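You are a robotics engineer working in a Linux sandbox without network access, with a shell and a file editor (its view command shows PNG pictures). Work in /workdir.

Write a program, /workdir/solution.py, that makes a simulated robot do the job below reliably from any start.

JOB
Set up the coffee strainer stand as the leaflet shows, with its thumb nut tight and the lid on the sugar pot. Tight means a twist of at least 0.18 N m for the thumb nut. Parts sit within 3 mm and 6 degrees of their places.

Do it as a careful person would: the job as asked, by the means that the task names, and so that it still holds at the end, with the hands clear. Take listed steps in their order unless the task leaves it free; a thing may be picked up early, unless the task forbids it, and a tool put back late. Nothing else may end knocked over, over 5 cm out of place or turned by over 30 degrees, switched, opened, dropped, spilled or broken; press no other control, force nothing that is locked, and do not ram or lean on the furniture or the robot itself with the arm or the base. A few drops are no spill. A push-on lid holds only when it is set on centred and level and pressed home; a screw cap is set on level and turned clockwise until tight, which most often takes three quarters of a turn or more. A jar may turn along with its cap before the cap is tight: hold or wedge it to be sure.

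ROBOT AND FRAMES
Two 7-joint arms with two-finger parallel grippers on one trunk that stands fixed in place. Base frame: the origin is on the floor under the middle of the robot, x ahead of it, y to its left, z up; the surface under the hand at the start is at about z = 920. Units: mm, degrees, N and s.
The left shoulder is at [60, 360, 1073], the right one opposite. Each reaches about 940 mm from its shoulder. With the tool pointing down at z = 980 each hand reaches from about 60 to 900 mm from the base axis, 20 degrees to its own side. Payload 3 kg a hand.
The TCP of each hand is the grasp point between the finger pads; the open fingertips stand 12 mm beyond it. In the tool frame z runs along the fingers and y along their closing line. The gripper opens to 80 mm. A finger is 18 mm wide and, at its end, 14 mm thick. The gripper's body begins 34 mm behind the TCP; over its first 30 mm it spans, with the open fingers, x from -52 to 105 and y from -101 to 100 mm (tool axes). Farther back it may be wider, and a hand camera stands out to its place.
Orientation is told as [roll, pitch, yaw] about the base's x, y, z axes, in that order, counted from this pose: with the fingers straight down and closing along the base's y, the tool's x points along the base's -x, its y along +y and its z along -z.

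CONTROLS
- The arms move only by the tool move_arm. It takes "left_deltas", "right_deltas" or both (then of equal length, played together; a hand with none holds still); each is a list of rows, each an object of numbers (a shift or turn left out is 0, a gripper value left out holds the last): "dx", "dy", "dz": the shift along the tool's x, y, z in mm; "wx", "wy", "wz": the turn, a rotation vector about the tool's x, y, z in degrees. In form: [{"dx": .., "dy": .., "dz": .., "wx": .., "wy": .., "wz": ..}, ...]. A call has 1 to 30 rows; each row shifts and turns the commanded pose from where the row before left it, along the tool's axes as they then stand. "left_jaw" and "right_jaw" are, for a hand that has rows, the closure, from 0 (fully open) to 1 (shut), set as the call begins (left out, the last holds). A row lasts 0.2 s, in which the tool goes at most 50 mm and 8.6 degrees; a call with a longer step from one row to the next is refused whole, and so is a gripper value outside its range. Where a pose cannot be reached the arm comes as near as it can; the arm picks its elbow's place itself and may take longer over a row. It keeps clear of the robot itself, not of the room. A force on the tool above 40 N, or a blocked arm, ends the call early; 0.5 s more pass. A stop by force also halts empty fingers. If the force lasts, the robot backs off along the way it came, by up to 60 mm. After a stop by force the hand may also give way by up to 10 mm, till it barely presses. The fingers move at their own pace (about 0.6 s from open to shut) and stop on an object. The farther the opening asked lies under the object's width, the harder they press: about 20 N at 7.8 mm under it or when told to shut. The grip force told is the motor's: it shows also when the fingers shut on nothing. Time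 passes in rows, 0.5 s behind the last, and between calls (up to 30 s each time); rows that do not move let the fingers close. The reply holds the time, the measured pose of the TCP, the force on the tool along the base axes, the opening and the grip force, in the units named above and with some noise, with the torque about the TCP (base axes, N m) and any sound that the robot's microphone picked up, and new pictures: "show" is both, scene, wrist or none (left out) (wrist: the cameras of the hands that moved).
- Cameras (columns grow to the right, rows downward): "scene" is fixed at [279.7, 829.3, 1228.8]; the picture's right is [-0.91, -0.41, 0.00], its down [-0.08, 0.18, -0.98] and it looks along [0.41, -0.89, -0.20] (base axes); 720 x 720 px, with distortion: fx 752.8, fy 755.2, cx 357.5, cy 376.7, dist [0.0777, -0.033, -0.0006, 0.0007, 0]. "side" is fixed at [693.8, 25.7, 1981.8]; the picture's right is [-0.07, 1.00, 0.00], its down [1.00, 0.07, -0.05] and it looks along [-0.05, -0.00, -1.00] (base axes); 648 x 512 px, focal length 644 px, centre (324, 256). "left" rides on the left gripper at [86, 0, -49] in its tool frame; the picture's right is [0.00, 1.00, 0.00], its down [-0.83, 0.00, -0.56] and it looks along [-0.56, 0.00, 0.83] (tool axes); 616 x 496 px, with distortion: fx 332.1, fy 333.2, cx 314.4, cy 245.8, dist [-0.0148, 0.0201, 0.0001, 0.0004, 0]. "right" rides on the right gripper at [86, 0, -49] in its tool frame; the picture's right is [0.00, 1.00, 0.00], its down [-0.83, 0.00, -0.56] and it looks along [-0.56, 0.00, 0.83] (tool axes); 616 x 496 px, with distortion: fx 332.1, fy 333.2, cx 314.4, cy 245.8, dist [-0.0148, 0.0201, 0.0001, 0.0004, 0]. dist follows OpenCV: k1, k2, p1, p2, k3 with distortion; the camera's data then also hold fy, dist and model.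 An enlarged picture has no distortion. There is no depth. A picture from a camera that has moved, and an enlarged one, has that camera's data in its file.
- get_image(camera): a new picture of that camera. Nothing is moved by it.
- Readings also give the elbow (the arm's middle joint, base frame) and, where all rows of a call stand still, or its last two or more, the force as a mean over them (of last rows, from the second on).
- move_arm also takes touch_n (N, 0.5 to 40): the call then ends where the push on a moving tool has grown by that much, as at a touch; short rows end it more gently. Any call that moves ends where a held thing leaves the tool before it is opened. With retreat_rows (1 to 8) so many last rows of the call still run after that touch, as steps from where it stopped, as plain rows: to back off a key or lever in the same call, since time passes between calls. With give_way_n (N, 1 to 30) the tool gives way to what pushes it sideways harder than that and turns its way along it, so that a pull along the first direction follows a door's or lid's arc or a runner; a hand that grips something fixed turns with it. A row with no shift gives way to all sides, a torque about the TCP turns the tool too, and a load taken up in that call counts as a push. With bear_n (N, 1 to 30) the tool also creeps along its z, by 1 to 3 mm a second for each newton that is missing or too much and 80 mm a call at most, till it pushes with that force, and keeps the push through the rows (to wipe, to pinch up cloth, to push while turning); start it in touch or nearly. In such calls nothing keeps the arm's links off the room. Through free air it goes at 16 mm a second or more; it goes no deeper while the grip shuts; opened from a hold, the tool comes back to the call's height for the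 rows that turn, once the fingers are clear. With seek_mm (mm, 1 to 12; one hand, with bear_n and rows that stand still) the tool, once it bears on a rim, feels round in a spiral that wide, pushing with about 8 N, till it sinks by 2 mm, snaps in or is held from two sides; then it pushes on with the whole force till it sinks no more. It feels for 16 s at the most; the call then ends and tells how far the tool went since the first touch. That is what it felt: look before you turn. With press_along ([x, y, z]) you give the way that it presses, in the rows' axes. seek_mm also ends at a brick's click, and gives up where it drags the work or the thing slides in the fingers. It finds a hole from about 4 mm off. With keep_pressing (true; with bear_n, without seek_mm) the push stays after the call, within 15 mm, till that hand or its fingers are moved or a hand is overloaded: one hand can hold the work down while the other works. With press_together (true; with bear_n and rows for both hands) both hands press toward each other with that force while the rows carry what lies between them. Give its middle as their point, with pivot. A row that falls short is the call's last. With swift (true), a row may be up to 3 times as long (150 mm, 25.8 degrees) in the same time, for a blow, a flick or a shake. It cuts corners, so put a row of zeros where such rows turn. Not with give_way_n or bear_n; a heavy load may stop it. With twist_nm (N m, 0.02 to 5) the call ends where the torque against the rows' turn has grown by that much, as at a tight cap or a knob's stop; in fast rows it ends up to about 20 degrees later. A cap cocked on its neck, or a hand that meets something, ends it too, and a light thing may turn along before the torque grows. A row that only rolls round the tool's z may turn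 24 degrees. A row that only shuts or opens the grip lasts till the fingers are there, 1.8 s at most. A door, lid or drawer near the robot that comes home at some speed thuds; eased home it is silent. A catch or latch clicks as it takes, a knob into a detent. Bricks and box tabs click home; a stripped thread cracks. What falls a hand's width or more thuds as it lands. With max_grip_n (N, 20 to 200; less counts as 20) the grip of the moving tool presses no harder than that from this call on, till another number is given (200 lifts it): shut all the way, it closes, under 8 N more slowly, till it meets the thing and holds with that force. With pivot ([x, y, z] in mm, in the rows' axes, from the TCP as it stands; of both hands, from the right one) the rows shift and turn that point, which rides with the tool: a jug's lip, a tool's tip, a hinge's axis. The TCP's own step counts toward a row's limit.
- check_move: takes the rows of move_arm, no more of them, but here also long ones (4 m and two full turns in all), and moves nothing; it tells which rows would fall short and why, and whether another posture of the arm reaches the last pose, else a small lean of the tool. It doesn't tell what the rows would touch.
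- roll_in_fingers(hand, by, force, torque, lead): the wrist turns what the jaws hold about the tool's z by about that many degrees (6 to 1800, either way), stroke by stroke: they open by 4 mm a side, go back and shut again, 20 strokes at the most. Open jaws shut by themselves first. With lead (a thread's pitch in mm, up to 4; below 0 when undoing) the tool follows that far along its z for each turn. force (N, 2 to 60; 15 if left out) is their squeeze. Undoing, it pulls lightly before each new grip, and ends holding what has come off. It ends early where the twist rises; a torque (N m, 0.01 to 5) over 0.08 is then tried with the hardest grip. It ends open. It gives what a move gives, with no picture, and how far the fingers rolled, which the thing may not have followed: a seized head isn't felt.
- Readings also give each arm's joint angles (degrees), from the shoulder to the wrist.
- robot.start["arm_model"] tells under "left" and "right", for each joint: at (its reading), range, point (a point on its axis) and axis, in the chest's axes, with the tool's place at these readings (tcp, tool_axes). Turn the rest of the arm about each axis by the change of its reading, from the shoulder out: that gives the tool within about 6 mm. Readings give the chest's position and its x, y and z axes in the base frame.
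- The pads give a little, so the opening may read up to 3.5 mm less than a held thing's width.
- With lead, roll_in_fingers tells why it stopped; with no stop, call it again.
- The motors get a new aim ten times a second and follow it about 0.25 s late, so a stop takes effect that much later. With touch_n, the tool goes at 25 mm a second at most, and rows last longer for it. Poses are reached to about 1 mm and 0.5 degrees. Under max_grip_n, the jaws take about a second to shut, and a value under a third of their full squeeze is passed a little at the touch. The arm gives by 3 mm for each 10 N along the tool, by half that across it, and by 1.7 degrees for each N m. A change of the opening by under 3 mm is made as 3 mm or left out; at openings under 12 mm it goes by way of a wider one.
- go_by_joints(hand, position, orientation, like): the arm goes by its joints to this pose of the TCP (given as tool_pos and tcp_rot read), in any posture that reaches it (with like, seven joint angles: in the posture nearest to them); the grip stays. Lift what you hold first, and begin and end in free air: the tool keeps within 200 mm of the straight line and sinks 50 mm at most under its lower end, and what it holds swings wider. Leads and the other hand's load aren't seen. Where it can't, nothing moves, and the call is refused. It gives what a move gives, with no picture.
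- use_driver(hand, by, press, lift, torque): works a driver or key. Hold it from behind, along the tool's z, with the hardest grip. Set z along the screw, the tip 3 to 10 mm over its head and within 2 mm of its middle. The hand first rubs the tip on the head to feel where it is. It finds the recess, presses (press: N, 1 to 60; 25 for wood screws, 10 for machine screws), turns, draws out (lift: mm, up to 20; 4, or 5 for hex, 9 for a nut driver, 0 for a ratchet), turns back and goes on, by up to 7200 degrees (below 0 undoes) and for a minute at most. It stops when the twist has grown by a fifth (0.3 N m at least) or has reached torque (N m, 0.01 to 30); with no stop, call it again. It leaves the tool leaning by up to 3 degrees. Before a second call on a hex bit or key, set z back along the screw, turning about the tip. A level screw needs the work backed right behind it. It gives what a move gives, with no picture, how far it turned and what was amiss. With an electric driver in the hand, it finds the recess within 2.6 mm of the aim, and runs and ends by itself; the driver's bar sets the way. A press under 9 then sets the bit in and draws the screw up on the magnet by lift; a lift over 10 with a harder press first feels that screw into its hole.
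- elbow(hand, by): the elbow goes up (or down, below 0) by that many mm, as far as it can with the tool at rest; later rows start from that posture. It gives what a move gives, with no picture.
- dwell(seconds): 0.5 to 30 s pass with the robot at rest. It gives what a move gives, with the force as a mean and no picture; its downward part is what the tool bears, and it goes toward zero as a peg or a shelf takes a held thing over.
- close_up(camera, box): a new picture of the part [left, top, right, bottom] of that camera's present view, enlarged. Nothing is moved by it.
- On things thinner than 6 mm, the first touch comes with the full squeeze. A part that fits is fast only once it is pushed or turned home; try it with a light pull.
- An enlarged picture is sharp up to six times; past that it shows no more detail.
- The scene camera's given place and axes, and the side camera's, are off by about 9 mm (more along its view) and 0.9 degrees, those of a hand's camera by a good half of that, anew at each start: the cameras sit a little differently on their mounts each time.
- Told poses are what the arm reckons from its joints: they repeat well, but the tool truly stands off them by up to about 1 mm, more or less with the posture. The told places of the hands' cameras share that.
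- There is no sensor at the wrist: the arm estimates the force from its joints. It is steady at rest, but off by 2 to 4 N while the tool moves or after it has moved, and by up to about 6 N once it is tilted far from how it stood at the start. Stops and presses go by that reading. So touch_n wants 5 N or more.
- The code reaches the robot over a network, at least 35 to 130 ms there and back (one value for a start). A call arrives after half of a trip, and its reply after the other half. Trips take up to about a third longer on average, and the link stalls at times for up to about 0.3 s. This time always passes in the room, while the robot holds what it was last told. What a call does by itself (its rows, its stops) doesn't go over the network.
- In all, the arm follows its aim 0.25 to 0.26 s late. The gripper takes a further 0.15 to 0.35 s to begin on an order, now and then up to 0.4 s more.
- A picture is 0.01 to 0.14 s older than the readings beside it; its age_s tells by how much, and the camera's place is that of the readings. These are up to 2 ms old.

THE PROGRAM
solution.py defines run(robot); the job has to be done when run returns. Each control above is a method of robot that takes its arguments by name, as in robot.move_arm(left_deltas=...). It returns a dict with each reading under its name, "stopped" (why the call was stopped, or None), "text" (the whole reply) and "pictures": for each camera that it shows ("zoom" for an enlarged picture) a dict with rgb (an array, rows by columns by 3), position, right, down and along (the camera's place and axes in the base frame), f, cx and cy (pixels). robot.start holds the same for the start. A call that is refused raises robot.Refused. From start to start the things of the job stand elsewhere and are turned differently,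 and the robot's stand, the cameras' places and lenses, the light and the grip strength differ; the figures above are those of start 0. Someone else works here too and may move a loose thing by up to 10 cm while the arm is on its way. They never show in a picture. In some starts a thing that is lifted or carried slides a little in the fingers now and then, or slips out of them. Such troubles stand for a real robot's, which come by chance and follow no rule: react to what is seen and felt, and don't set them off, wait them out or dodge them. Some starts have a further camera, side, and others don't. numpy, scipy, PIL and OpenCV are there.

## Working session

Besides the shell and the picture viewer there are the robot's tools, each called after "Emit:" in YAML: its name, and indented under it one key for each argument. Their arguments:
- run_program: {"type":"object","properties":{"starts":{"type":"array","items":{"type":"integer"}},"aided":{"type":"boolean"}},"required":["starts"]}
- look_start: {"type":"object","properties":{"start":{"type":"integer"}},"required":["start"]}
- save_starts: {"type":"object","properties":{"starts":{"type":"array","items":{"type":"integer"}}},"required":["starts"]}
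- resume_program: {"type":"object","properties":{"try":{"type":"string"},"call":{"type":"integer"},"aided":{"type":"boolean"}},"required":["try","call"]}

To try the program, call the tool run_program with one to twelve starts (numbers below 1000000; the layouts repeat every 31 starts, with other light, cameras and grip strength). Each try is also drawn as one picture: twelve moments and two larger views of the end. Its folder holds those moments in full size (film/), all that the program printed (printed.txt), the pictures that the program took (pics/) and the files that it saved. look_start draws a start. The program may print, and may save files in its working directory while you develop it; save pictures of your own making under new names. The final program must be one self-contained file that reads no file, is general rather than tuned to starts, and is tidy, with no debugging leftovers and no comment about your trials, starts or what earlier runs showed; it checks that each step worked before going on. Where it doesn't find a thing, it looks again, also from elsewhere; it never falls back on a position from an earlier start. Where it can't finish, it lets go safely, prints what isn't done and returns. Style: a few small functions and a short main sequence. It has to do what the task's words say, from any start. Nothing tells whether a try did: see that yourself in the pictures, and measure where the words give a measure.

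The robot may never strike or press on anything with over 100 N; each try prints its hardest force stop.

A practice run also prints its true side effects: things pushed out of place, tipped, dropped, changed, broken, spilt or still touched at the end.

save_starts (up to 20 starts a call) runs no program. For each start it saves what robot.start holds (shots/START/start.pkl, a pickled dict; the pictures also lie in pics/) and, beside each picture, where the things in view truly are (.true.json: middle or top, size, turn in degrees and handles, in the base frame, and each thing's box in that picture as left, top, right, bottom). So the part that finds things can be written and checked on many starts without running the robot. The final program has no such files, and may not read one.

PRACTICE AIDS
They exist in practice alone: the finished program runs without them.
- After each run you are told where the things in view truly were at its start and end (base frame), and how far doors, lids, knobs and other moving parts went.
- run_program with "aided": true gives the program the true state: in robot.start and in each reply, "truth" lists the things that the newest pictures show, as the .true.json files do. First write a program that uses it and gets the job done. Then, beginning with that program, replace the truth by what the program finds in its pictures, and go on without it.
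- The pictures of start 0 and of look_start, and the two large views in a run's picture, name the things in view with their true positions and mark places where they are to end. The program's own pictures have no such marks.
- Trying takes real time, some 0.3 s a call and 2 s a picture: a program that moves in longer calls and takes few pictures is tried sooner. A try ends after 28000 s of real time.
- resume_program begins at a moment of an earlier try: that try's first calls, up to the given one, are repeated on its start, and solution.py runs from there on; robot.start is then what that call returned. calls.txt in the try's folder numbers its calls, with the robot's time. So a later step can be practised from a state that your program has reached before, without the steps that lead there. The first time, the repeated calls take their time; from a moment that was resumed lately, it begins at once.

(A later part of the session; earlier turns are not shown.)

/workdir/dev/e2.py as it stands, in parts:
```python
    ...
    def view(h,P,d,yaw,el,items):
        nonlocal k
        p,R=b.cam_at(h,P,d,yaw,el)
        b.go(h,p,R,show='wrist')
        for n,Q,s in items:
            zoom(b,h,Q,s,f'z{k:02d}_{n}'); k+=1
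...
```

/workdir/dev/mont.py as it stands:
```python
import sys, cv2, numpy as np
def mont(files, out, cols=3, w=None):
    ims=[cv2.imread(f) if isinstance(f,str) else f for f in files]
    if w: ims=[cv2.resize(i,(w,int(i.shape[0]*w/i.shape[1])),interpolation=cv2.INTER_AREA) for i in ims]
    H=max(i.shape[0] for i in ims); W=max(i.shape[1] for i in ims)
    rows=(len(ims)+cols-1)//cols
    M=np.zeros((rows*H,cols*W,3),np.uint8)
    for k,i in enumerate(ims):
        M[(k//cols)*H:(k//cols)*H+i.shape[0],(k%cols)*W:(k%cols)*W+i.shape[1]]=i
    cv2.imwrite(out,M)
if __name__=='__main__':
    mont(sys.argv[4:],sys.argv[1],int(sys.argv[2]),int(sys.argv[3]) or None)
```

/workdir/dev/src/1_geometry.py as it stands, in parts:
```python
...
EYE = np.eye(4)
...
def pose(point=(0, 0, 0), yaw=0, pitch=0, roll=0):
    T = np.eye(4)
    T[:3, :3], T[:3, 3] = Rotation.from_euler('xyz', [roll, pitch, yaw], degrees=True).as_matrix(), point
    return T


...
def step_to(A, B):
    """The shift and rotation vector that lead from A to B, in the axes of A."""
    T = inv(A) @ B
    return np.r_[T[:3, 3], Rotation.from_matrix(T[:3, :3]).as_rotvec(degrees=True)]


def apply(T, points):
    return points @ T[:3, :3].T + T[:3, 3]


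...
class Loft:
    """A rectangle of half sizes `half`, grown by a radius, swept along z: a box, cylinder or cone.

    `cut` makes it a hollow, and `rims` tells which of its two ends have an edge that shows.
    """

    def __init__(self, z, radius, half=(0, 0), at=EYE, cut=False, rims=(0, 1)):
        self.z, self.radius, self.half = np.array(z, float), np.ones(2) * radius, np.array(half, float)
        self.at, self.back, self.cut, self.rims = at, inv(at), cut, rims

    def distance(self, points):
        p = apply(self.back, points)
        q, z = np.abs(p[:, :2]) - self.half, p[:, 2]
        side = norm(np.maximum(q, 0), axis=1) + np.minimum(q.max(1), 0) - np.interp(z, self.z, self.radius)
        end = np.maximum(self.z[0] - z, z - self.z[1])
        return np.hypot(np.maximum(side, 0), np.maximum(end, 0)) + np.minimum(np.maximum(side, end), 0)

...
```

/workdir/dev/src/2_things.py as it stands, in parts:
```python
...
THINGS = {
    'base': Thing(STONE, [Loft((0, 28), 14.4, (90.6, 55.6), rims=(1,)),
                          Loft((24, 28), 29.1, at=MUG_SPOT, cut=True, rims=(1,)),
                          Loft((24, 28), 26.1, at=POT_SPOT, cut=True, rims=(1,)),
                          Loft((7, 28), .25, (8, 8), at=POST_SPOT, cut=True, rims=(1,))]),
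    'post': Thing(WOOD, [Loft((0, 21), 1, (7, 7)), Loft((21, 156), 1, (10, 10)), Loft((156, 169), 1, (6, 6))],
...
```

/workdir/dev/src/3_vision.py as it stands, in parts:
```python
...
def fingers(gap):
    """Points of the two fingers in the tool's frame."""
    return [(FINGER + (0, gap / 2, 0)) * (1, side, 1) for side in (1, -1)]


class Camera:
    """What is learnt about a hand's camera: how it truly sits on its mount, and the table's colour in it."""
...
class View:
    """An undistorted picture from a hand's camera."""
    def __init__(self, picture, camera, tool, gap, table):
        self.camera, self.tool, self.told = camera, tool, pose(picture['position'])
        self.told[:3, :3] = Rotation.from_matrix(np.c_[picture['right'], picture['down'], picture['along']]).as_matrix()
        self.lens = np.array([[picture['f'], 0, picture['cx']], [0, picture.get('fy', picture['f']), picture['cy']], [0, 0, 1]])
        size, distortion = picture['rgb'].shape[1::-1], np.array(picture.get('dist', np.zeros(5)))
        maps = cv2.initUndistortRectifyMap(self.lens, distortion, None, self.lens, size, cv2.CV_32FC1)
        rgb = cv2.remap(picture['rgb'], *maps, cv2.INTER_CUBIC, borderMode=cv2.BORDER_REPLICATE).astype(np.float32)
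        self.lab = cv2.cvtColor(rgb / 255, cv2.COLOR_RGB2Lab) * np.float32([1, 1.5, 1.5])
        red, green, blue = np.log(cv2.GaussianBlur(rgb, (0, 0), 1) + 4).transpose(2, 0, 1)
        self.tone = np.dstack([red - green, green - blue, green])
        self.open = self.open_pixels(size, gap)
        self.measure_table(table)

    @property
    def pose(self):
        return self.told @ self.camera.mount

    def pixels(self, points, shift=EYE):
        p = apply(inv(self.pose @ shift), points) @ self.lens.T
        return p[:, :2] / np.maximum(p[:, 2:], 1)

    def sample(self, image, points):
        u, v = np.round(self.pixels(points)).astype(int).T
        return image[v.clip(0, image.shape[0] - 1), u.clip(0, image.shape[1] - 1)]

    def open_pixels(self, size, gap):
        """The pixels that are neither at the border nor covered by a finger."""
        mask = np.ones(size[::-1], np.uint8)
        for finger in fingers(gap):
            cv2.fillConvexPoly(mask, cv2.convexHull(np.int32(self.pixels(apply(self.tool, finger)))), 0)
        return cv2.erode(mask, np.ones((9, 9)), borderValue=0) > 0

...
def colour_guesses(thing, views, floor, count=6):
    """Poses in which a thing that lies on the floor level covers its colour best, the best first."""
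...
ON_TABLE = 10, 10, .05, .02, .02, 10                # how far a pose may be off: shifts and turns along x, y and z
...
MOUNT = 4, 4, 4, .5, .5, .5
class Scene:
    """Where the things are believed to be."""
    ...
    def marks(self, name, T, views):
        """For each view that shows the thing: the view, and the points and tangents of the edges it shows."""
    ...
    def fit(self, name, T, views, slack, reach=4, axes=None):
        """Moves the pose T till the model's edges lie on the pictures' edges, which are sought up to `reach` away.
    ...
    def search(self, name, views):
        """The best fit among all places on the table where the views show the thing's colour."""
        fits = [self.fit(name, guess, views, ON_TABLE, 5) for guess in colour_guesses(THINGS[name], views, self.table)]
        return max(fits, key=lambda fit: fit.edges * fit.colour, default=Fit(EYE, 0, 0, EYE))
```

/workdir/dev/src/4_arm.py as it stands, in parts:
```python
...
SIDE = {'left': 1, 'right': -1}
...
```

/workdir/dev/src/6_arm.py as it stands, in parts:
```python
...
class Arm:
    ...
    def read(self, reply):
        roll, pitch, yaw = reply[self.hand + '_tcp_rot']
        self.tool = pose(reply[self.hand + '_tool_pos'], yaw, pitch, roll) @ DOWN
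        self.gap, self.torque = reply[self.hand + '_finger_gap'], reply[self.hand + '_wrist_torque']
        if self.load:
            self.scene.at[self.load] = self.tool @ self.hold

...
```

Emit:
run_program:
  starts: [31,32,33,34,35,36,37,38,39,40,41,42]
  aided: true

```text
start 31: the program ran to its end; ended at 50 s after 26 calls; force stops 0; side effects: none; picture: runs/016_start31/film.png
truly, at the start (base frame, mm): soapstone base middle [678.0, 56.0, 934.0], turned -97.0 degrees; square post middle [568.0, 24.0, 931.0], turned 90.0 degrees; enamel mug middle [595.0, 323.0, 949.0], turned -33.0 degrees; sugar pot middle [536.0, -123.0, 943.0], turned -123.0 degrees; sugar pot lid middle [594.0, -292.0, 934.0], turned -23.0 degrees; ring arm middle [464.0, 3.0, 927.0], turned -136.0 degrees; coffee strainer middle [750.0, -218.0, 970.0], turned -81.0 degrees; thumb nut middle [517.0, 157.0, 928.0], turned -8.0 degrees; drip beaker middle [745.0, -184.0, 955.0], turned -121.0 degrees
truly, at the end (base frame, mm): soapstone base middle [678.0, 56.0, 934.0], turned -97.0 degrees; square post middle [568.0, 24.0, 931.0], turned 90.0 degrees; enamel mug middle [595.0, 323.0, 949.0], turned -33.0 degrees; sugar pot middle [536.0, -123.0, 943.0], turned -123.0 degrees; sugar pot lid middle [594.0, -292.0, 934.0], turned -23.0 degrees; ring arm middle [464.0, 3.0, 927.0], turned -136.0 degrees; coffee strainer middle [750.0, -218.0, 970.0], turned -81.0 degrees; thumb nut middle [517.0, 157.0, 928.0], turned -8.0 degrees; drip beaker middle [745.0, -184.0, 955.0], turned -121.0 degrees; coffee stand leaflet middle [953.0, 82.0, 1053.0], turned -99.0 degrees
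base [683.  55. 920.] 0.2621082621082621 0.9829545454545454

start 32: the program ran to its end; ended at 50 s after 26 calls; force stops 0; side effects: none; picture: runs/016_start32/film.png
truly, at the start (base frame, mm): soapstone base middle [724.0, 19.0, 934.0], turned -90.0 degrees; square post middle [544.0, -2.0, 931.0], turned 74.0 degrees; enamel mug middle [501.0, 375.0, 949.0], turned 102.0 degrees; sugar pot middle [592.0, 178.0, 943.0], turned 160.0 degrees; sugar pot lid middle [424.0, -119.0, 934.0], turned 123.0 degrees; ring arm middle [752.0, 260.0, 927.0], turned 174.0 degrees; coffee strainer middle [687.0, -208.0, 970.0], turned -35.0 degrees; thumb nut middle [403.0, 206.0, 928.0], turned -97.0 degrees; drip beaker middle [659.0, -188.0, 955.0], turned -75.0 degrees
truly, at the end (base frame, mm): soapstone base middle [724.0, 19.0, 934.0], turned -90.0 degrees; square post middle [544.0, -2.0, 931.0], turned 74.0 degrees; enamel mug middle [501.0, 375.0, 949.0], turned 102.0 degrees; sugar pot middle [592.0, 178.0, 943.0], turned 160.0 degrees; sugar pot lid middle [424.0, -119.0, 934.0], turned 123.0 degrees; ring arm middle [752.0, 260.0, 927.0], turned 174.0 degrees; coffee strainer middle [687.0, -208.0, 970.0], turned -35.0 degrees; thumb nut middle [403.0, 206.0, 928.0], turned -97.0 degrees; drip beaker middle [659.0, -188.0, 955.0], turned -75.0 degrees; coffee stand leaflet middle [966.0, 34.0, 1053.0], turned -86.0 degrees
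base [723.  10. 920.] 0.2404692082111437 0.88

start 33: the program ran to its end; ended at 47 s after 26 calls; force stops 0; side effects: none; picture: runs/016_start33/film.png
truly, at the start (base frame, mm): soapstone base middle [720.0, 8.0, 934.0], turned -92.0 degrees; square post middle [564.0, 52.0, 931.0], turned 93.0 degrees; enamel mug middle [519.0, 322.0, 949.0], turned -152.0 degrees; sugar pot middle [501.0, 144.0, 943.0], turned -111.0 degrees; sugar pot lid middle [441.0, -76.0, 934.0], turned 130.0 degrees; ring arm middle [684.0, 249.0, 927.0], turned 170.0 degrees; coffee strainer middle [678.0, -220.0, 970.0], turned -61.0 degrees; thumb nut middle [498.0, 35.0, 928.0], turned 153.0 degrees; drip beaker middle [661.0, -189.0, 955.0], turned -101.0 degrees
truly, at the end (base frame, mm): soapstone base middle [720.0, 8.0, 934.0], turned -92.0 degrees; square post middle [564.0, 52.0, 931.0], turned 93.0 degrees; enamel mug middle [519.0, 322.0, 949.0], turned -152.0 degrees; sugar pot middle [501.0, 144.0, 943.0], turned -111.0 degrees; sugar pot lid middle [441.0, -76.0, 934.0], turned 130.0 degrees; ring arm middle [684.0, 249.0, 927.0], turned 170.0 degrees; coffee strainer middle [678.0, -220.0, 970.0], turned -61.0 degrees; thumb nut middle [498.0, 35.0, 928.0], turned 153.0 degrees; drip beaker middle [661.0, -189.0, 955.0], turned -101.0 degrees; coffee stand leaflet middle [966.0, 62.0, 1053.0], turned -100.0 degrees
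base [722.   3. 920.] 0.21994134897360704 0.9139072847682119

start 34: the program ran to its end; ended at 47 s after 26 calls; force stops 0; side effects: none; picture: runs/016_start34/film.png
truly, at the start (base frame, mm): soapstone base middle [689.0, 74.0, 934.0], turned -93.0 degrees; square post middle [565.0, 2.0, 931.0], turned 84.0 degrees; enamel mug middle [578.0, 265.0, 949.0], turned 9.0 degrees; sugar pot middle [492.0, 65.0, 943.0], turned 120.0 degrees; sugar pot lid middle [564.0, -235.0, 934.0], turned 5.0 degrees; ring arm middle [718.0, 272.0, 927.0], turned 52.0 degrees; coffee strainer middle [729.0, -175.0, 970.0], turned -28.0 degrees; thumb nut middle [572.0, 135.0, 928.0], turned 51.0 degrees; drip beaker middle [698.0, -159.0, 955.0], turned -68.0 degrees
truly, at the end (base frame, mm): soapstone base middle [689.0, 74.0, 934.0], turned -93.0 degrees; square post middle [565.0, 2.0, 931.0], turned 84.0 degrees; enamel mug middle [578.0, 265.0, 949.0], turned 9.0 degrees; sugar pot middle [492.0, 65.0, 943.0], turned 120.0 degrees; sugar pot lid middle [564.0, -235.0, 934.0], turned 5.0 degrees; ring arm middle [718.0, 272.0, 927.0], turned 52.0 degrees; coffee strainer middle [729.0, -175.0, 970.0], turned -28.0 degrees; thumb nut middle [572.0, 135.0, 928.0], turned 51.0 degrees; drip beaker middle [698.0, -159.0, 955.0], turned -68.0 degrees; coffee stand leaflet middle [952.0, 49.0, 1053.0], turned -86.0 degrees
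base [691.  66. 920.] 0.26287262872628725 0.9204545454545454

start 35: the program ran to its end; ended at 48 s after 26 calls; force stops 0; side effects: none; picture: runs/016_start35/film.png
truly, at the start (base frame, mm): soapstone base middle [741.0, 28.0, 934.0], turned -89.0 degrees; square post middle [623.0, -48.0, 931.0], turned 79.0 degrees; enamel mug middle [633.0, 201.0, 949.0], turned -135.0 degrees; sugar pot middle [543.0, 0.0, 943.0], turned 27.0 degrees; sugar pot lid middle [479.0, -75.0, 934.0], turned -85.0 degrees; ring arm middle [762.0, 220.0, 927.0], turned -180.0 degrees; coffee strainer middle [747.0, -200.0, 970.0], turned -73.0 degrees; thumb nut middle [515.0, 244.0, 928.0], turned -57.0 degrees; drip beaker middle [737.0, -167.0, 955.0], turned -113.0 degrees
truly, at the end (base frame, mm): soapstone base middle [741.0, 28.0, 934.0], turned -89.0 degrees; square post middle [623.0, -48.0, 931.0], turned 79.0 degrees; enamel mug middle [633.0, 201.0, 949.0], turned -135.0 degrees; sugar pot middle [543.0, 0.0, 943.0], turned 27.0 degrees; sugar pot lid middle [479.0, -75.0, 934.0], turned -85.0 degrees; ring arm middle [762.0, 220.0, 927.0], turned -180.0 degrees; coffee strainer middle [747.0, -200.0, 970.0], turned -73.0 degrees; thumb nut middle [515.0, 244.0, 928.0], turned -57.0 degrees; drip beaker middle [737.0, -167.0, 955.0], turned -113.0 degrees; coffee stand leaflet middle [1000.0, 54.0, 1053.0], turned -97.0 degrees
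base [738.  25. 920.] 0.45614035087719296 0.8987341772151899

start 36: the program ran to its end; ended at 48 s after 26 calls; force stops 0; side effects: none; picture: runs/016_start36/film.png
truly, at the start (base frame, mm): soapstone base middle [744.0, 80.0, 934.0], turned -92.0 degrees; square post middle [628.0, 64.0, 931.0], turned 80.0 degrees; enamel mug middle [562.0, 241.0, 949.0], turned -179.0 degrees; sugar pot middle [547.0, -211.0, 943.0], turned 91.0 degrees; sugar pot lid middle [538.0, -51.0, 934.0], turned -43.0 degrees; ring arm middle [790.0, 278.0, 927.0], turned 171.0 degrees; coffee strainer middle [730.0, -200.0, 970.0], turned -17.0 degrees; thumb nut middle [911.0, 374.0, 928.0], turned -58.0 degrees; drip beaker middle [697.0, -190.0, 955.0], turned -57.0 degrees
truly, at the end (base frame, mm): soapstone base middle [744.0, 80.0, 934.0], turned -92.0 degrees; square post middle [628.0, 64.0, 931.0], turned 80.0 degrees; enamel mug middle [562.0, 241.0, 949.0], turned -179.0 degrees; sugar pot middle [547.0, -211.0, 943.0], turned 91.0 degrees; sugar pot lid middle [538.0, -51.0, 934.0], turned -43.0 degrees; ring arm middle [790.0, 278.0, 927.0], turned 171.0 degrees; coffee strainer middle [730.0, -200.0, 970.0], turned -17.0 degrees; thumb nut middle [911.0, 374.0, 928.0], turned -58.0 degrees; drip beaker middle [697.0, -190.0, 955.0], turned -57.0 degrees; coffee stand leaflet middle [998.0, -1.0, 1053.0], turned -82.0 degrees
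base [742.  85. 920.] 0.43342776203966005 0.8757396449704142

start 37: the program ran to its end; ended at 49 s after 26 calls; force stops 0; side effects: none; picture: runs/016_start37/film.png
truly, at the start (base frame, mm): soapstone base middle [738.0, 57.0, 934.0], turned -101.0 degrees; square post middle [614.0, 35.0, 931.0], turned 89.0 degrees; enamel mug middle [496.0, 84.0, 949.0], turned 106.0 degrees; sugar pot middle [636.0, -157.0, 943.0], turned -80.0 degrees; sugar pot lid middle [583.0, -287.0, 934.0], turned -94.0 degrees; ring arm middle [515.0, 239.0, 927.0], turned 103.0 degrees; coffee strainer middle [783.0, -162.0, 970.0], turned -59.0 degrees; thumb nut middle [725.0, 211.0, 928.0], turned 97.0 degrees; drip beaker middle [765.0, -132.0, 955.0], turned -99.0 degrees
truly, at the end (base frame, mm): soapstone base middle [738.0, 57.0, 934.0], turned -101.0 degrees; square post middle [614.0, 35.0, 931.0], turned 89.0 degrees; enamel mug middle [496.0, 84.0, 949.0], turned 106.0 degrees; sugar pot middle [636.0, -157.0, 943.0], turned -80.0 degrees; sugar pot lid middle [583.0, -287.0, 934.0], turned -94.0 degrees; ring arm middle [515.0, 239.0, 927.0], turned 103.0 degrees; coffee strainer middle [783.0, -162.0, 970.0], turned -59.0 degrees; thumb nut middle [725.0, 211.0, 928.0], turned 97.0 degrees; drip beaker middle [765.0, -132.0, 955.0], turned -99.0 degrees; coffee stand leaflet middle [1006.0, -22.0, 1053.0], turned -98.0 degrees
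base [734.  62. 920.] 0.3575418994413408 0.8690476190476191

start 38: the program ran to its end; ended at 52 s after 26 calls; force stops 0; side effects: none; picture: runs/016_start38/film.png
truly, at the start (base frame, mm): soapstone base middle [722.0, 11.0, 934.0], turned -83.0 degrees; square post middle [564.0, 23.0, 931.0], turned 75.0 degrees; enamel mug middle [526.0, 346.0, 949.0], turned -113.0 degrees; sugar pot middle [557.0, -295.0, 943.0], turned 144.0 degrees; sugar pot lid middle [438.0, -101.0, 934.0], turned -65.0 degrees; ring arm middle [641.0, 244.0, 927.0], turned -165.0 degrees; coffee strainer middle [694.0, -217.0, 970.0], turned -54.0 degrees; thumb nut middle [461.0, 37.0, 928.0], turned -118.0 degrees; drip beaker middle [673.0, -189.0, 955.0], turned -94.0 degrees
truly, at the end (base frame, mm): soapstone base middle [722.0, 11.0, 934.0], turned -83.0 degrees; square post middle [564.0, 23.0, 931.0], turned 75.0 degrees; enamel mug middle [526.0, 346.0, 949.0], turned -113.0 degrees; sugar pot middle [557.0, -295.0, 943.0], turned 144.0 degrees; sugar pot lid middle [438.0, -101.0, 934.0], turned -65.0 degrees; ring arm middle [641.0, 244.0, 927.0], turned -165.0 degrees; coffee strainer middle [694.0, -217.0, 970.0], turned -54.0 degrees; thumb nut middle [461.0, 37.0, 928.0], turned -118.0 degrees; drip beaker middle [673.0, -189.0, 955.0], turned -94.0 degrees; coffee stand leaflet middle [944.0, 60.0, 1053.0], turned -84.0 degrees
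base [719.   2. 920.] 0.2782608695652174 0.8289473684210527

start 39: the program ran to its end; ended at 50 s after 26 calls; force stops 0; side effects: none; picture: runs/016_start39/film.png
truly, at the start (base frame, mm): soapstone base middle [817.0, 119.0, 934.0], turned -91.0 degrees; square post middle [694.0, 100.0, 931.0], turned 79.0 degrees; enamel mug middle [628.0, 285.0, 949.0], turned -36.0 degrees; sugar pot middle [574.0, 174.0, 943.0], turned -152.0 degrees; sugar pot lid middle [758.0, -227.0, 934.0], turned -136.0 degrees; ring arm middle [851.0, 377.0, 927.0], turned -163.0 degrees; coffee strainer middle [776.0, -89.0, 970.0], turned -77.0 degrees; thumb nut middle [623.0, 50.0, 928.0], turned 122.0 degrees; drip beaker middle [769.0, -55.0, 955.0], turned -117.0 degrees
truly, at the end (base frame, mm): soapstone base middle [817.0, 119.0, 934.0], turned -91.0 degrees; square post middle [694.0, 100.0, 931.0], turned 79.0 degrees; enamel mug middle [628.0, 285.0, 949.0], turned -36.0 degrees; sugar pot middle [574.0, 174.0, 943.0], turned -152.0 degrees; sugar pot lid middle [758.0, -227.0, 934.0], turned -136.0 degrees; ring arm middle [851.0, 377.0, 927.0], turned -163.0 degrees; coffee strainer middle [776.0, -89.0, 970.0], turned -77.0 degrees; thumb nut middle [623.0, 50.0, 928.0], turned 122.0 degrees; drip beaker middle [769.0, -55.0, 955.0], turned -117.0 degrees; coffee stand leaflet middle [1050.0, 113.0, 1053.0], turned -88.0 degrees
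base [818. 123. 920.] 0.42744063324538256 0.9180327868852459

start 40: the program ran to its end; ended at 52 s after 26 calls; force stops 0; side effects: none; picture: runs/016_start40/film.png
truly, at the start (base frame, mm): soapstone base middle [704.0, 33.0, 934.0], turned -92.0 degrees; square post middle [598.0, 54.0, 931.0], turned 87.0 degrees; enamel mug middle [465.0, 296.0, 949.0], turned 105.0 degrees; sugar pot middle [552.0, -187.0, 943.0], turned 166.0 degrees; sugar pot lid middle [486.0, -17.0, 934.0], turned -75.0 degrees; ring arm middle [613.0, 267.0, 927.0], turned -145.0 degrees; coffee strainer middle [696.0, -200.0, 970.0], turned -77.0 degrees; thumb nut middle [457.0, 118.0, 928.0], turned 22.0 degrees; drip beaker middle [689.0, -166.0, 955.0], turned -117.0 degrees
truly, at the end (base frame, mm): soapstone base middle [704.0, 33.0, 934.0], turned -92.0 degrees; square post middle [598.0, 54.0, 931.0], turned 87.0 degrees; enamel mug middle [465.0, 296.0, 949.0], turned 105.0 degrees; sugar pot middle [552.0, -187.0, 943.0], turned 166.0 degrees; sugar pot lid middle [486.0, -17.0, 934.0], turned -75.0 degrees; ring arm middle [613.0, 267.0, 927.0], turned -145.0 degrees; coffee strainer middle [696.0, -200.0, 970.0], turned -77.0 degrees; thumb nut middle [457.0, 118.0, 928.0], turned 22.0 degrees; drip beaker middle [689.0, -166.0, 955.0], turned -117.0 degrees; coffee stand leaflet middle [963.0, -16.0, 1053.0], turned -90.0 degrees
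base [707.  27. 920.] 0.1536231884057971 0.8292682926829268

start 41: the program ran to its end; ended at 51 s after 26 calls; force stops 0; side effects: none; picture: runs/016_start41/film.png
truly, at the start (base frame, mm): soapstone base middle [762.0, 73.0, 934.0], turned -93.0 degrees; square post middle [649.0, 124.0, 931.0], turned 89.0 degrees; enamel mug middle [653.0, 351.0, 949.0], turned 127.0 degrees; sugar pot middle [509.0, 12.0, 943.0], turned 1.0 degrees; sugar pot lid middle [526.0, -116.0, 934.0], turned 93.0 degrees; ring arm middle [776.0, 316.0, 927.0], turned 180.0 degrees; coffee strainer middle [797.0, -154.0, 970.0], turned -72.0 degrees; thumb nut middle [552.0, 118.0, 928.0], turned 16.0 degrees; drip beaker middle [787.0, -121.0, 955.0], turned -112.0 degrees
truly, at the end (base frame, mm): soapstone base middle [762.0, 73.0, 934.0], turned -93.0 degrees; square post middle [649.0, 124.0, 931.0], turned 89.0 degrees; enamel mug middle [653.0, 351.0, 949.0], turned 127.0 degrees; sugar pot middle [509.0, 12.0, 943.0], turned 1.0 degrees; sugar pot lid middle [526.0, -116.0, 934.0], turned 93.0 degrees; ring arm middle [776.0, 316.0, 927.0], turned 180.0 degrees; coffee strainer middle [797.0, -154.0, 970.0], turned -72.0 degrees; thumb nut middle [552.0, 118.0, 928.0], turned 16.0 degrees; drip beaker middle [787.0, -121.0, 955.0], turned -112.0 degrees; coffee stand leaflet middle [1003.0, 105.0, 1053.0], turned -89.0 degrees
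base [757.  76. 920.] 0.40294117647058825 0.875

start 42: the program ran to its end; ended at 49 s after 26 calls; force stops 0; side effects: none; picture: runs/016_start42/film.png
truly, at the start (base frame, mm): soapstone base middle [708.0, 14.0, 934.0], turned -85.0 degrees; square post middle [575.0, 59.0, 931.0], turned 95.0 degrees; enamel mug middle [560.0, 208.0, 949.0], turned 10.0 degrees; sugar pot middle [471.0, -161.0, 943.0], turned -156.0 degrees; sugar pot lid middle [620.0, -196.0, 934.0], turned 35.0 degrees; ring arm middle [456.0, 38.0, 927.0], turned -106.0 degrees; coffee strainer middle [758.0, -207.0, 970.0], turned -80.0 degrees; thumb nut middle [733.0, 180.0, 928.0], turned -66.0 degrees; drip beaker middle [752.0, -173.0, 955.0], turned -120.0 degrees; coffee stand leaflet middle [954.0, 78.0, 1053.0], turned -87.0 degrees
truly, at the end (base frame, mm): soapstone base middle [708.0, 14.0, 934.0], turned -85.0 degrees; square post middle [575.0, 59.0, 931.0], turned 95.0 degrees; enamel mug middle [560.0, 208.0, 949.0], turned 10.0 degrees; sugar pot middle [471.0, -161.0, 943.0], turned -156.0 degrees; sugar pot lid middle [620.0, -196.0, 934.0], turned 35.0 degrees; ring arm middle [456.0, 38.0, 927.0], turned -106.0 degrees; coffee strainer middle [758.0, -207.0, 970.0], turned -80.0 degrees; thumb nut middle [733.0, 180.0, 928.0], turned -66.0 degrees; drip beaker middle [752.0, -173.0, 955.0], turned -120.0 degrees; coffee stand leaflet middle [954.0, 78.0, 1053.0], turned -87.0 degrees
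base [705.   7. 920.] 0.36257309941520466 0.9367088607594937
```

```bash
cd /workdir; cat > dev/lib.py <<'E'
import sys,time,pickle,glob,json,os
exec(''.join(open(f).read() for f in sorted(glob.glob('/workdir/dev/src/[1-9]_*.py'))))
sys.path.insert(0,'/workdir/dev')
from mont import mont
np.set_printoptions(suppress=True,linewidth=170,precision=2)
NAME={'soapstone base':'base','square post':'post','enamel mug':'mug','sugar pot':'pot','sugar pot lid':'lid','ring arm':'ring arm','coffee strainer':'strainer','thumb nut':'nut','drip beaker':'beaker','coffee stand leaflet':'leaflet'}
def truth_pose(t):
    n=NAME[t['name']]; c=np.array(t['centre'],float); y=t['yaw']; c[2]=920.
    T=pose(c,y)
    if n=='post': T=pose(c,y+180)@THINGS[n].rest
    if n=='mug': T=T@pose((-11,0,0))
    if n=='ring arm': T=T@pose((0,47,0))
    if n=='strainer': T=T@pose((-34.5,0,70))
    if n=='leaflet': T=T@pose((0,-96,0))
    return n,T
def yaw_of(T): return np.degrees(np.arctan2(T[1,0],T[0,0]))
def draw(scene,view,names=None,poses=None):
    im=cv2.cvtColor(cv2.cvtColor(view.lab/np.float32([1,1.5,1.5]),cv2.COLOR_Lab2RGB),cv2.COLOR_RGB2BGR); im=np.uint8(im.clip(0,1)*255)
    im[~view.open]//=2
    im=cv2.resize(im,None,fx=2,fy=2,interpolation=cv2.INTER_CUBIC)
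    for n in names or scene.at:
        T=(poses or scene.at)[n]
        for v,p,t in scene.marks(n,T,[view]):
            for u in view.pixels(apply(T,p)): cv2.circle(im,(int((u[0]*2+.5)*16),int((u[1]*2+.5)*16)),20,(0,255,0),-1,cv2.LINE_AA,4)
    return im
def load_survey(f):
    recs,truth=pickle.load(open(f,'rb')); cams={h:Camera() for h in SIDE}
    V={h:[View(p,cams[h],tool,gap,920) for hh,p,tool,gap in recs if hh==h] for h in SIDE}
    return V,cams,dict(truth_pose(t) for t in truth.values())
E
cat > dev/t_cal.py <<'E'
exec(open('/workdir/dev/lib.py').read())
out={}
for f in sorted(glob.glob('runs/016_*/survey.pkl')):
    V,cams,TR=load_survey(f); sc=Scene(); t=time.time()
    T0=sc.search('base',V['left'][:2]).pose
    s=f[5:16]
    for h in SIDE:
        best=max((sc.fit('base',T0@pose(yaw=y),V[h],(10,10,1,.02,.02,5)+MOUNT,12) for y in (0,180)),key=lambda f:f.edges)
        cams[h].mount=best.mount; e0=best.edges
        best=sc.fit('base',best.pose,V[h],(10,10,1,.02,.02,5)+MOUNT,2); cams[h].mount=cams[h].mount@best.mount; T0=best.pose
        per=[sc.fit('base',T0,[v],ON_TABLE,2) for v in V[h]]
        print(s,h,'%.2f %.2f'%(e0,best.edges),step_to(TR['base'],T0)[[0,1,2,5]],step_to(EYE,cams[h].mount),'spread',np.abs([step_to(T0,p.pose)[[0,1,5]] for p in per]).max(0))
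        out[f,h]=cams[h].mount,T0
    print(time.time()-t)
pickle.dump(out,open('dev/cal16.pkl','wb'))
E
python3 dev/t_cal.py
```

```text
016_start31 left 0.92 0.92 [ 0.1   0.45 -0.8   0.24] [ 0.3   4.05 13.   -0.24 -0.54  0.45] spread [0.3  0.12 0.12]
016_start31 right 0.94 0.94 [ 0.68 -0.96  0.52  0.23] [ 1.14  2.59 -4.55  0.52  0.38  0.33] spread [0.14 0.13 0.03]
2.503037691116333
016_start32 left 0.94 0.94 [ 0.02 -0.5   0.22  0.27] [ 5.09 -1.55 13.2   0.23  0.3   0.52] spread [0.23 0.22 0.13]
016_start32 right 0.90 0.90 [-1.23  0.02 -0.34  0.41] [-0.96  1.22  9.43 -0.44  0.31 -0.02] spread [0.21 0.3  0.14]
1.8350543975830078
016_start33 left 0.94 0.93 [-0.5  -0.31  0.51  0.11] [-3.24 -1.4   1.1   0.15 -0.14 -0.01] spread [0.19 0.45 0.13]
016_start33 right 0.92 0.92 [-1.03 -2.3   0.76 -0.03] [-2.72 -4.43  1.1  -0.45  0.18  0.5 ] spread [0.42 0.18 0.09]
1.913083791732788
016_start34 left 0.96 0.96 [-0.08 -0.21  0.07 -0.34] [ 2.44 -4.27  2.61 -0.2   0.57  0.34] spread [0.16 0.08 0.13]
016_start34 right 0.95 0.95 [ 0.97 -1.81 -0.34 -0.3 ] [-2.23 -0.5  -8.83 -0.13 -0.22 -0.11] spread [0.26 0.24 0.09]
1.9369218349456787
016_start35 left 0.94 0.94 [ 0.01 -0.29  0.2   0.11] [ 3.18 -2.15  0.78 -0.5  -0.02 -0.15] spread [0.31 0.49 0.11]
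016_start35 right 0.90 0.89 [-1.62  0.71  0.43  0.3 ] [ 4.69  4.97 -6.35 -0.46  0.36 -0.45] spread [0.18 0.18 0.07]
1.9317843914031982
016_start36 left 0.97 0.97 [-0.85 -0.08 -0.3   0.16] [ 3.89  1.8  -7.79  0.06  0.03  0.28] spread [0.12 0.2  0.1 ]
016_start36 right 0.93 0.94 [-2.66  0.31 -0.36  0.17] [-3.58  0.49 12.55  0.25 -0.77 -0.06] spread [0.27 0.24 0.06]
1.9104080200195312
016_start37 left 0.97 0.97 [-0.61  0.47  0.25  0.19] [  2.8   -4.87 -17.03  -0.44   0.34   0.39] spread [0.19 0.12 0.17]
016_start37 right 0.95 0.95 [1.01 0.34 0.99 0.29] [ -4.77   1.39 -10.45   0.1   -0.01  -0.07] spread [0.14 0.18 0.07]
1.9013676643371582
016_start38 left 0.89 0.89 [ 1.27 -0.07 -0.2  -0.23] [ 2.18 -6.09  7.69  0.11  0.22  0.31] spread [0.27 0.26 0.03]
016_start38 right 0.91 0.90 [ 0.37 -1.26  0.11 -0.12] [ 2.43  1.41 -3.06 -0.17  0.34 -0.24] spread [0.21 0.19 0.12]
1.8980152606964111
016_start39 left 0.92 0.92 [-1.66 -0.33  0.95 -0.37] [ 0.6  -0.23 -8.84  0.32 -0.01  0.62] spread [0.2  0.12 0.11]
016_start39 right 0.94 0.96 [-0.92  1.06 -0.36 -0.48] [-2.6  -2.36 12.46 -0.07  0.21 -0.16] spread [0.13 0.33 0.08]
1.9759557247161865
016_start40 left 0.87 0.86 [-0.17 -0.45 -0.28  0.24] [-4.57  6.53  4.01 -0.09 -0.79 -0.02] spread [1.15 0.52 0.14]
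016_start40 right 0.95 0.94 [-0.38  1.05 -0.11  0.43] [-1.26  6.86  2.3   0.11 -0.28 -0.21] spread [0.06 0.12 0.07]
1.9182474613189697
016_start41 left 0.96 0.96 [-0.27  0.2   0.35 -0.1 ] [ 4.84 -2.67  3.67  0.27  0.11  0.09] spread [0.35 0.21 0.11]
016_start41 right 0.97 0.97 [ 1.05  0.91  0.41 -0.14] [-2.9  -5.69  1.37 -0.14 -0.15 -0.59] spread [0.44 0.17 0.06]
2.083580255508423
016_start42 left 0.78 0.76 [-0.64 -0.14 -0.64  0.34] [ 4.5  -0.27  8.56 -0.48  0.28 -0.16] spread [1.72 0.9  0.14]
016_start42 right 0.91 0.91 [-0.29  0.86 -0.19  0.29] [-0.28  2.14 -2.45 -0.27 -0.15 -0.07] spread [0.12 0.26 0.13]
1.8898608684539795
```

```bash
cd /workdir; rm -f dev/m.png; cat > /tmp/a.py <<'E'
exec(open('/workdir/dev/lib.py').read())
cal=pickle.load(open('dev/cal16.pkl','rb')); f='runs/016_start42/survey.pkl'
V,cams,TR=load_survey(f); sc=Scene()
for h in SIDE: cams[h].mount,sc.at['base']=cal[f,h]
sc.at=dict(TR,base=cal[f,'left'][1])
for v in V['left']:
    p=sc.fit('base',sc.at['base'],[v],ON_TABLE,2); print(step_to(sc.at['base'],p.pose),p.edges)
mont([draw(sc,v) for v in V['left']],'dev/m.png',3,640)
E
python3 /tmp/a.py
```

```text
[-1.72 -0.9  -0.    0.    0.    0.14] 0.8282208588957055
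[-0.23 -0.25  0.   -0.   -0.   -0.04] 0.9613259668508287
[ 0.94 -0.03  0.03 -0.    0.    0.03] 0.9887640449438202
[-0.1  -0.03 -0.01 -0.   -0.   -0.07] 0.9540816326530612
[ 0.13  0.18  0.    0.    0.   -0.07] 0.8469387755102041
[ 0.06  0.34  0.01  0.   -0.    0.08] 0.8928571428571429
```

View /workdir/dev/m.png

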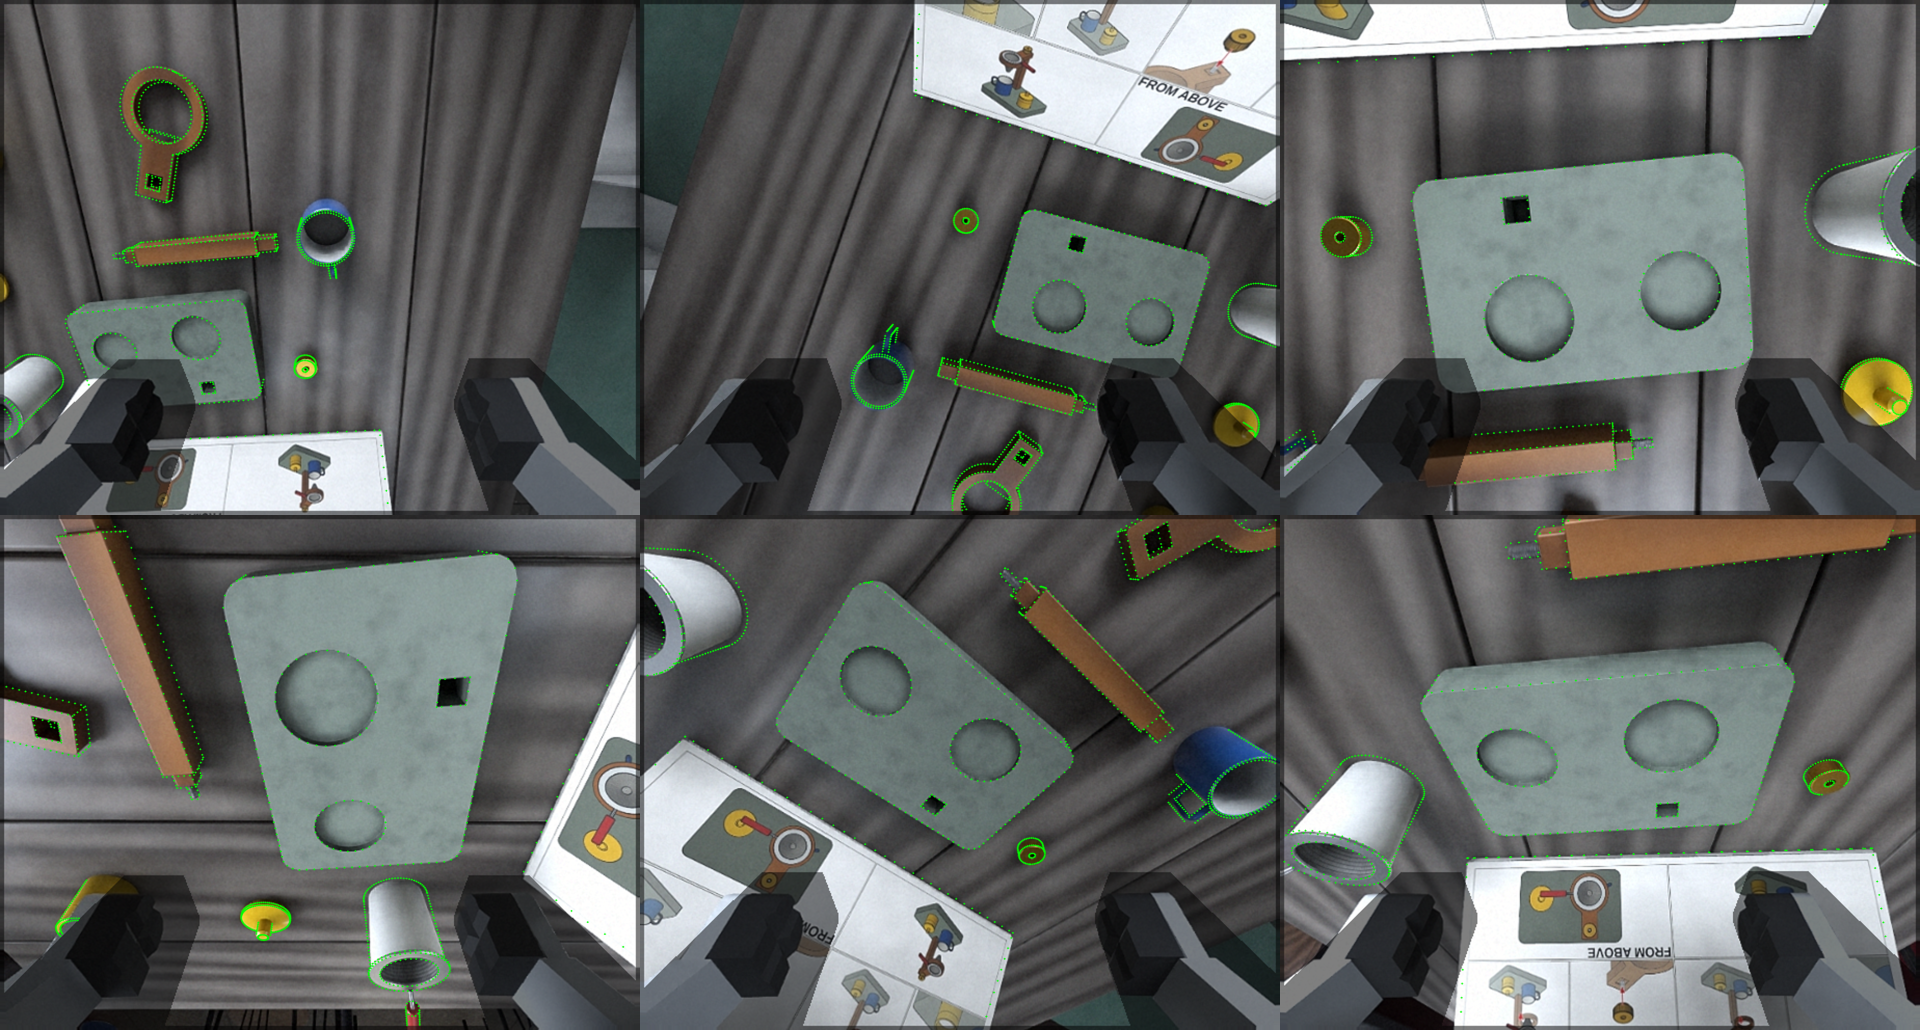

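```bash
cd /workdir; python3 - <<'E'
import re
def sub(f,a,b):
    s=open(f).read(); assert s.count(a)==1,(f,a,s.count(a)); open(f,'w').write(s.replace(a,b))
f='dev/src/1_geometry.py'
sub(f,"    `cut` makes it a hollow, and `rims` tells which of its two ends have an edge that shows.","    `rims` tells which of its two ends have an edge that shows; `cut` makes it a hollow that is open at those ends.")
sub(f,"        end = np.maximum(self.z[0] - z, z - self.z[1])","        end = np.maximum(self.ends[0] - z, z - self.ends[1])")
sub(f,"        self.at, self.back, self.cut, self.rims = at, inv(at), cut, rims\n","        self.at, self.back, self.cut, self.rims = at, inv(at), cut, rims\n        self.ends = self.z + [50 * (2 * end - 1) * (cut and end in rims) for end in (0, 1)]\n")
f='dev/src/3_vision.py'
sub(f,"self.camera, self.tool, self.told = camera, tool, pose(picture['position'])","self.camera, self.tool, self.gap, self.told = camera, tool, gap, pose(picture['position'])")
sub(f,"        self.open = self.open_pixels(size, gap)\n","")
sub(f,'''    def open_pixels(self, size, gap):
        """The pixels that are neither at the border nor covered by a finger."""
        mask = np.ones(size[::-1], np.uint8)
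        for finger in fingers(gap):''','''    @property
    def open(self):
        """The pixels that are neither at the border nor covered by a finger."""
        mask = np.ones(self.tone.shape[:2], np.uint8)
        for finger in fingers(self.gap):''')
E
cat > dev/t_find.py <<'E'
exec(open('/workdir/dev/lib.py').read())
cal=pickle.load(open('dev/cal16.pkl','rb'))
names=sys.argv[2].split(',') if len(sys.argv)>2 else list(THINGS)[1:]
for f in sorted(glob.glob(sys.argv[1])):
    V,cams,TR=load_survey(f); sc=Scene()
    for h in SIDE: cams[h].mount,sc.at['base']=cal[f,h]
    views=V['left'][:3]+V['right'][:3]; print(f)
    for n in names:
        t=time.time(); fits=[sc.fit(n,g,views,ON_TABLE,5) for g in colour_guesses(THINGS[n],views,920)]
        o=sorted(range(len(fits)),key=lambda i:-fits[i].edges*fits[i].colour)
        def err(T):
            e=step_to(TR[n],T); return '%.1f/%.1f'%(norm(e[:3]),norm(e[3:]) if len(THINGS[n].turns)<12 and n!='beaker' else 0)
        print('  %-9s'%n,' | '.join('#%d %s e%.2f c%.2f'%(i,err(fits[i].pose),fits[i].edges,fits[i].colour) for i in o[:3]),'%.1fs'%(time.time()-t))
        if o: sc.at[n]=fits[o[0]].pose
E
python3 dev/t_find.py 'runs/016_start3[1-4]/survey.pkl'
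```

```text
runs/016_start31/survey.pkl
  post      #0 0.2/0.2 e0.54 c0.70 | #1 168.5/179.7 e0.35 c0.72 | #5 166.9/115.2 e0.21 c0.34 1.4s
  mug       #5 1.0/52.4 e0.62 c0.51 | #0 1.0/0.2 e0.69 c0.44 | #4 0.9/123.4 e0.64 c0.42 3.4s
  pot       #1 0.7/0.0 e0.62 c0.68 | #0 177.8/0.0 e0.31 c0.63 0.2s
  lid       #0 1.1/0.0 e0.93 c0.92 | #1 458.4/0.0 e0.21 c0.31 0.3s
  ring arm  #0 1.2/0.3 e0.60 c0.77 | #5 141.7/163.7 e0.51 c0.57 | #4 104.4/93.8 e0.49 c0.55 3.4s
  nut       #0 0.7/0.0 e0.62 c0.71 | #1 443.9/0.0 e0.38 c0.99 | #2 465.4/0.0 e0.37 c0.92 0.4s
  strainer  #0 1.1/0.3 e0.71 c0.68 | #1 150.1/171.8 e0.24 c0.59 | #2 150.0/149.3 e0.21 c0.36 1.1s
  beaker    #0 477.8/0.0 e0.09 c0.80 | #2 477.8/0.0 e0.09 c0.79 | #3 477.8/0.0 e0.09 c0.79 5.0s
  leaflet   #4 170.8/90.2 e0.22 c0.52 | #0 107.3/170.8 e0.14 c0.79 | #2 263.4/139.3 e0.17 c0.40 0.7s
runs/016_start32/survey.pkl
  post      #0 0.3/0.1 e0.77 c0.86 | #1 169.0/179.9 e0.58 c0.84 | #5 343.5/14.6 e0.15 c0.35 1.5s
  mug       #1 1.1/0.3 e0.72 c0.50 | #0 1.1/138.8 e0.57 c0.52 | #2 1.1/133.7 e0.61 c0.46 3.7s
  pot       #1 0.1/0.0 e0.90 c0.71 | #0 340.5/0.0 e0.27 c0.55 0.3s
  lid       #0 0.6/0.0 e0.80 c0.81 | #1 327.5/0.0 e0.21 c0.33 0.4s
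  ring arm  #0 0.3/0.1 e0.75 c0.76 | #1 107.2/98.8 e0.60 c0.54 | #2 97.5/87.0 e0.58 c0.51 3.3s
  nut       #0 0.6/0.0 e0.88 c0.63 | #1 332.0/0.0 e0.28 c0.94 0.2s
  strainer  #1 1.5/0.4 e0.66 c0.73 | #0 150.6/179.7 e0.30 c0.72 | #2 51.5/35.4 e0.14 c0.28 1.2s
  beaker    #3 384.6/0.0 e0.11 c0.90 | #2 384.6/0.0 e0.11 c0.90 | #4 384.6/0.0 e0.11 c0.89 6.7s
  leaflet   #0 102.0/179.2 e0.23 c0.78 | #3 242.9/151.2 e0.15 c0.37 | #4 177.9/86.5 e0.16 c0.31 1.1s
runs/016_start33/survey.pkl
  post      #1 0.8/0.1 e0.58 c0.83 | #0 169.1/179.9 e0.48 c0.83 | #2 122.0/173.6 e0.18 c0.38 1.8s
  mug       #1 0.9/113.6 e0.59 c0.55 | #0 0.9/0.1 e0.67 c0.45 | #4 0.9/160.0 e0.58 c0.50 3.8s
  pot       #1 1.4/0.0 e0.92 c0.72 | #0 228.0/0.0 e0.22 c0.59 0.3s
  lid       #0 2.6/0.0 e0.58 c0.89 | #1 125.3/0.0 e0.18 c0.33 | #2 235.5/0.0 e0.27 c0.06 0.4s
  ring arm  #0 2.8/1.3 e0.68 c0.81 | #1 127.8/129.8 e0.56 c0.60 | #4 133.3/139.2 e0.56 c0.58 3.4s
  nut       #3 117.7/0.0 e0.46 c0.86 | #0 1.5/0.0 e0.55 c0.62 | #1 120.4/0.0 e0.26 c0.87 0.4s
  strainer  #0 2.8/0.2 e0.67 c0.71 | #1 148.5/177.3 e0.17 c0.64 | #3 54.5/43.2 e0.12 c0.28 1.1s
  beaker    #0 500.8/0.0 e0.20 c0.82 | #1 500.8/0.0 e0.20 c0.81 | #5 500.8/0.0 e0.20 c0.79 5.5s
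  leaflet   #4 191.1/80.5 e0.15 c0.57 | #0 110.8/170.1 e0.11 c0.75 | #5 180.5/99.7 e0.16 c0.44 0.8s
runs/016_start34/survey.pkl
  post      #1 1.1/0.4 e0.60 c0.85 | #0 170.0/179.5 e0.45 c0.85 | #2 194.4/143.8 e0.20 c0.37 1.8s
  mug       #3 1.8/164.9 e0.49 c0.37 | #4 1.9/79.4 e0.46 c0.36 | #5 2.1/124.5 e0.48 c0.35 4.0s
  pot       #1 1.3/0.0 e0.69 c0.71 | #0 309.0/0.0 e0.26 c0.72 0.3s
  lid       #0 0.9/0.0 e0.83 c0.87 | #2 306.4/0.0 e0.28 c0.40 | #1 366.0/0.0 e0.22 c0.34 0.4s
  ring arm  #0 0.9/0.1 e0.64 c0.79 | #2 61.8/51.7 e0.53 c0.62 | #5 106.4/97.0 e0.51 c0.59 3.9s
  nut       #1 358.9/0.0 e0.44 c0.97 | #0 0.4/0.0 e0.60 c0.70 | #2 383.0/0.0 e0.32 c0.98 0.4s
  strainer  #1 1.6/0.1 e0.69 c0.75 | #0 149.5/179.7 e0.27 c0.67 | #3 113.6/138.1 e0.13 c0.23 1.2s
  beaker    #5 397.8/0.0 e0.09 c0.88 | #4 397.8/0.0 e0.09 c0.85 | #2 397.8/0.0 e0.09 c0.83 5.5s
  leaflet   #0 128.0/174.0 e0.15 c0.79 | #3 183.8/92.7 e0.14 c0.55 | #2 155.6/139.3 e0.14 c0.45 0.8s
```

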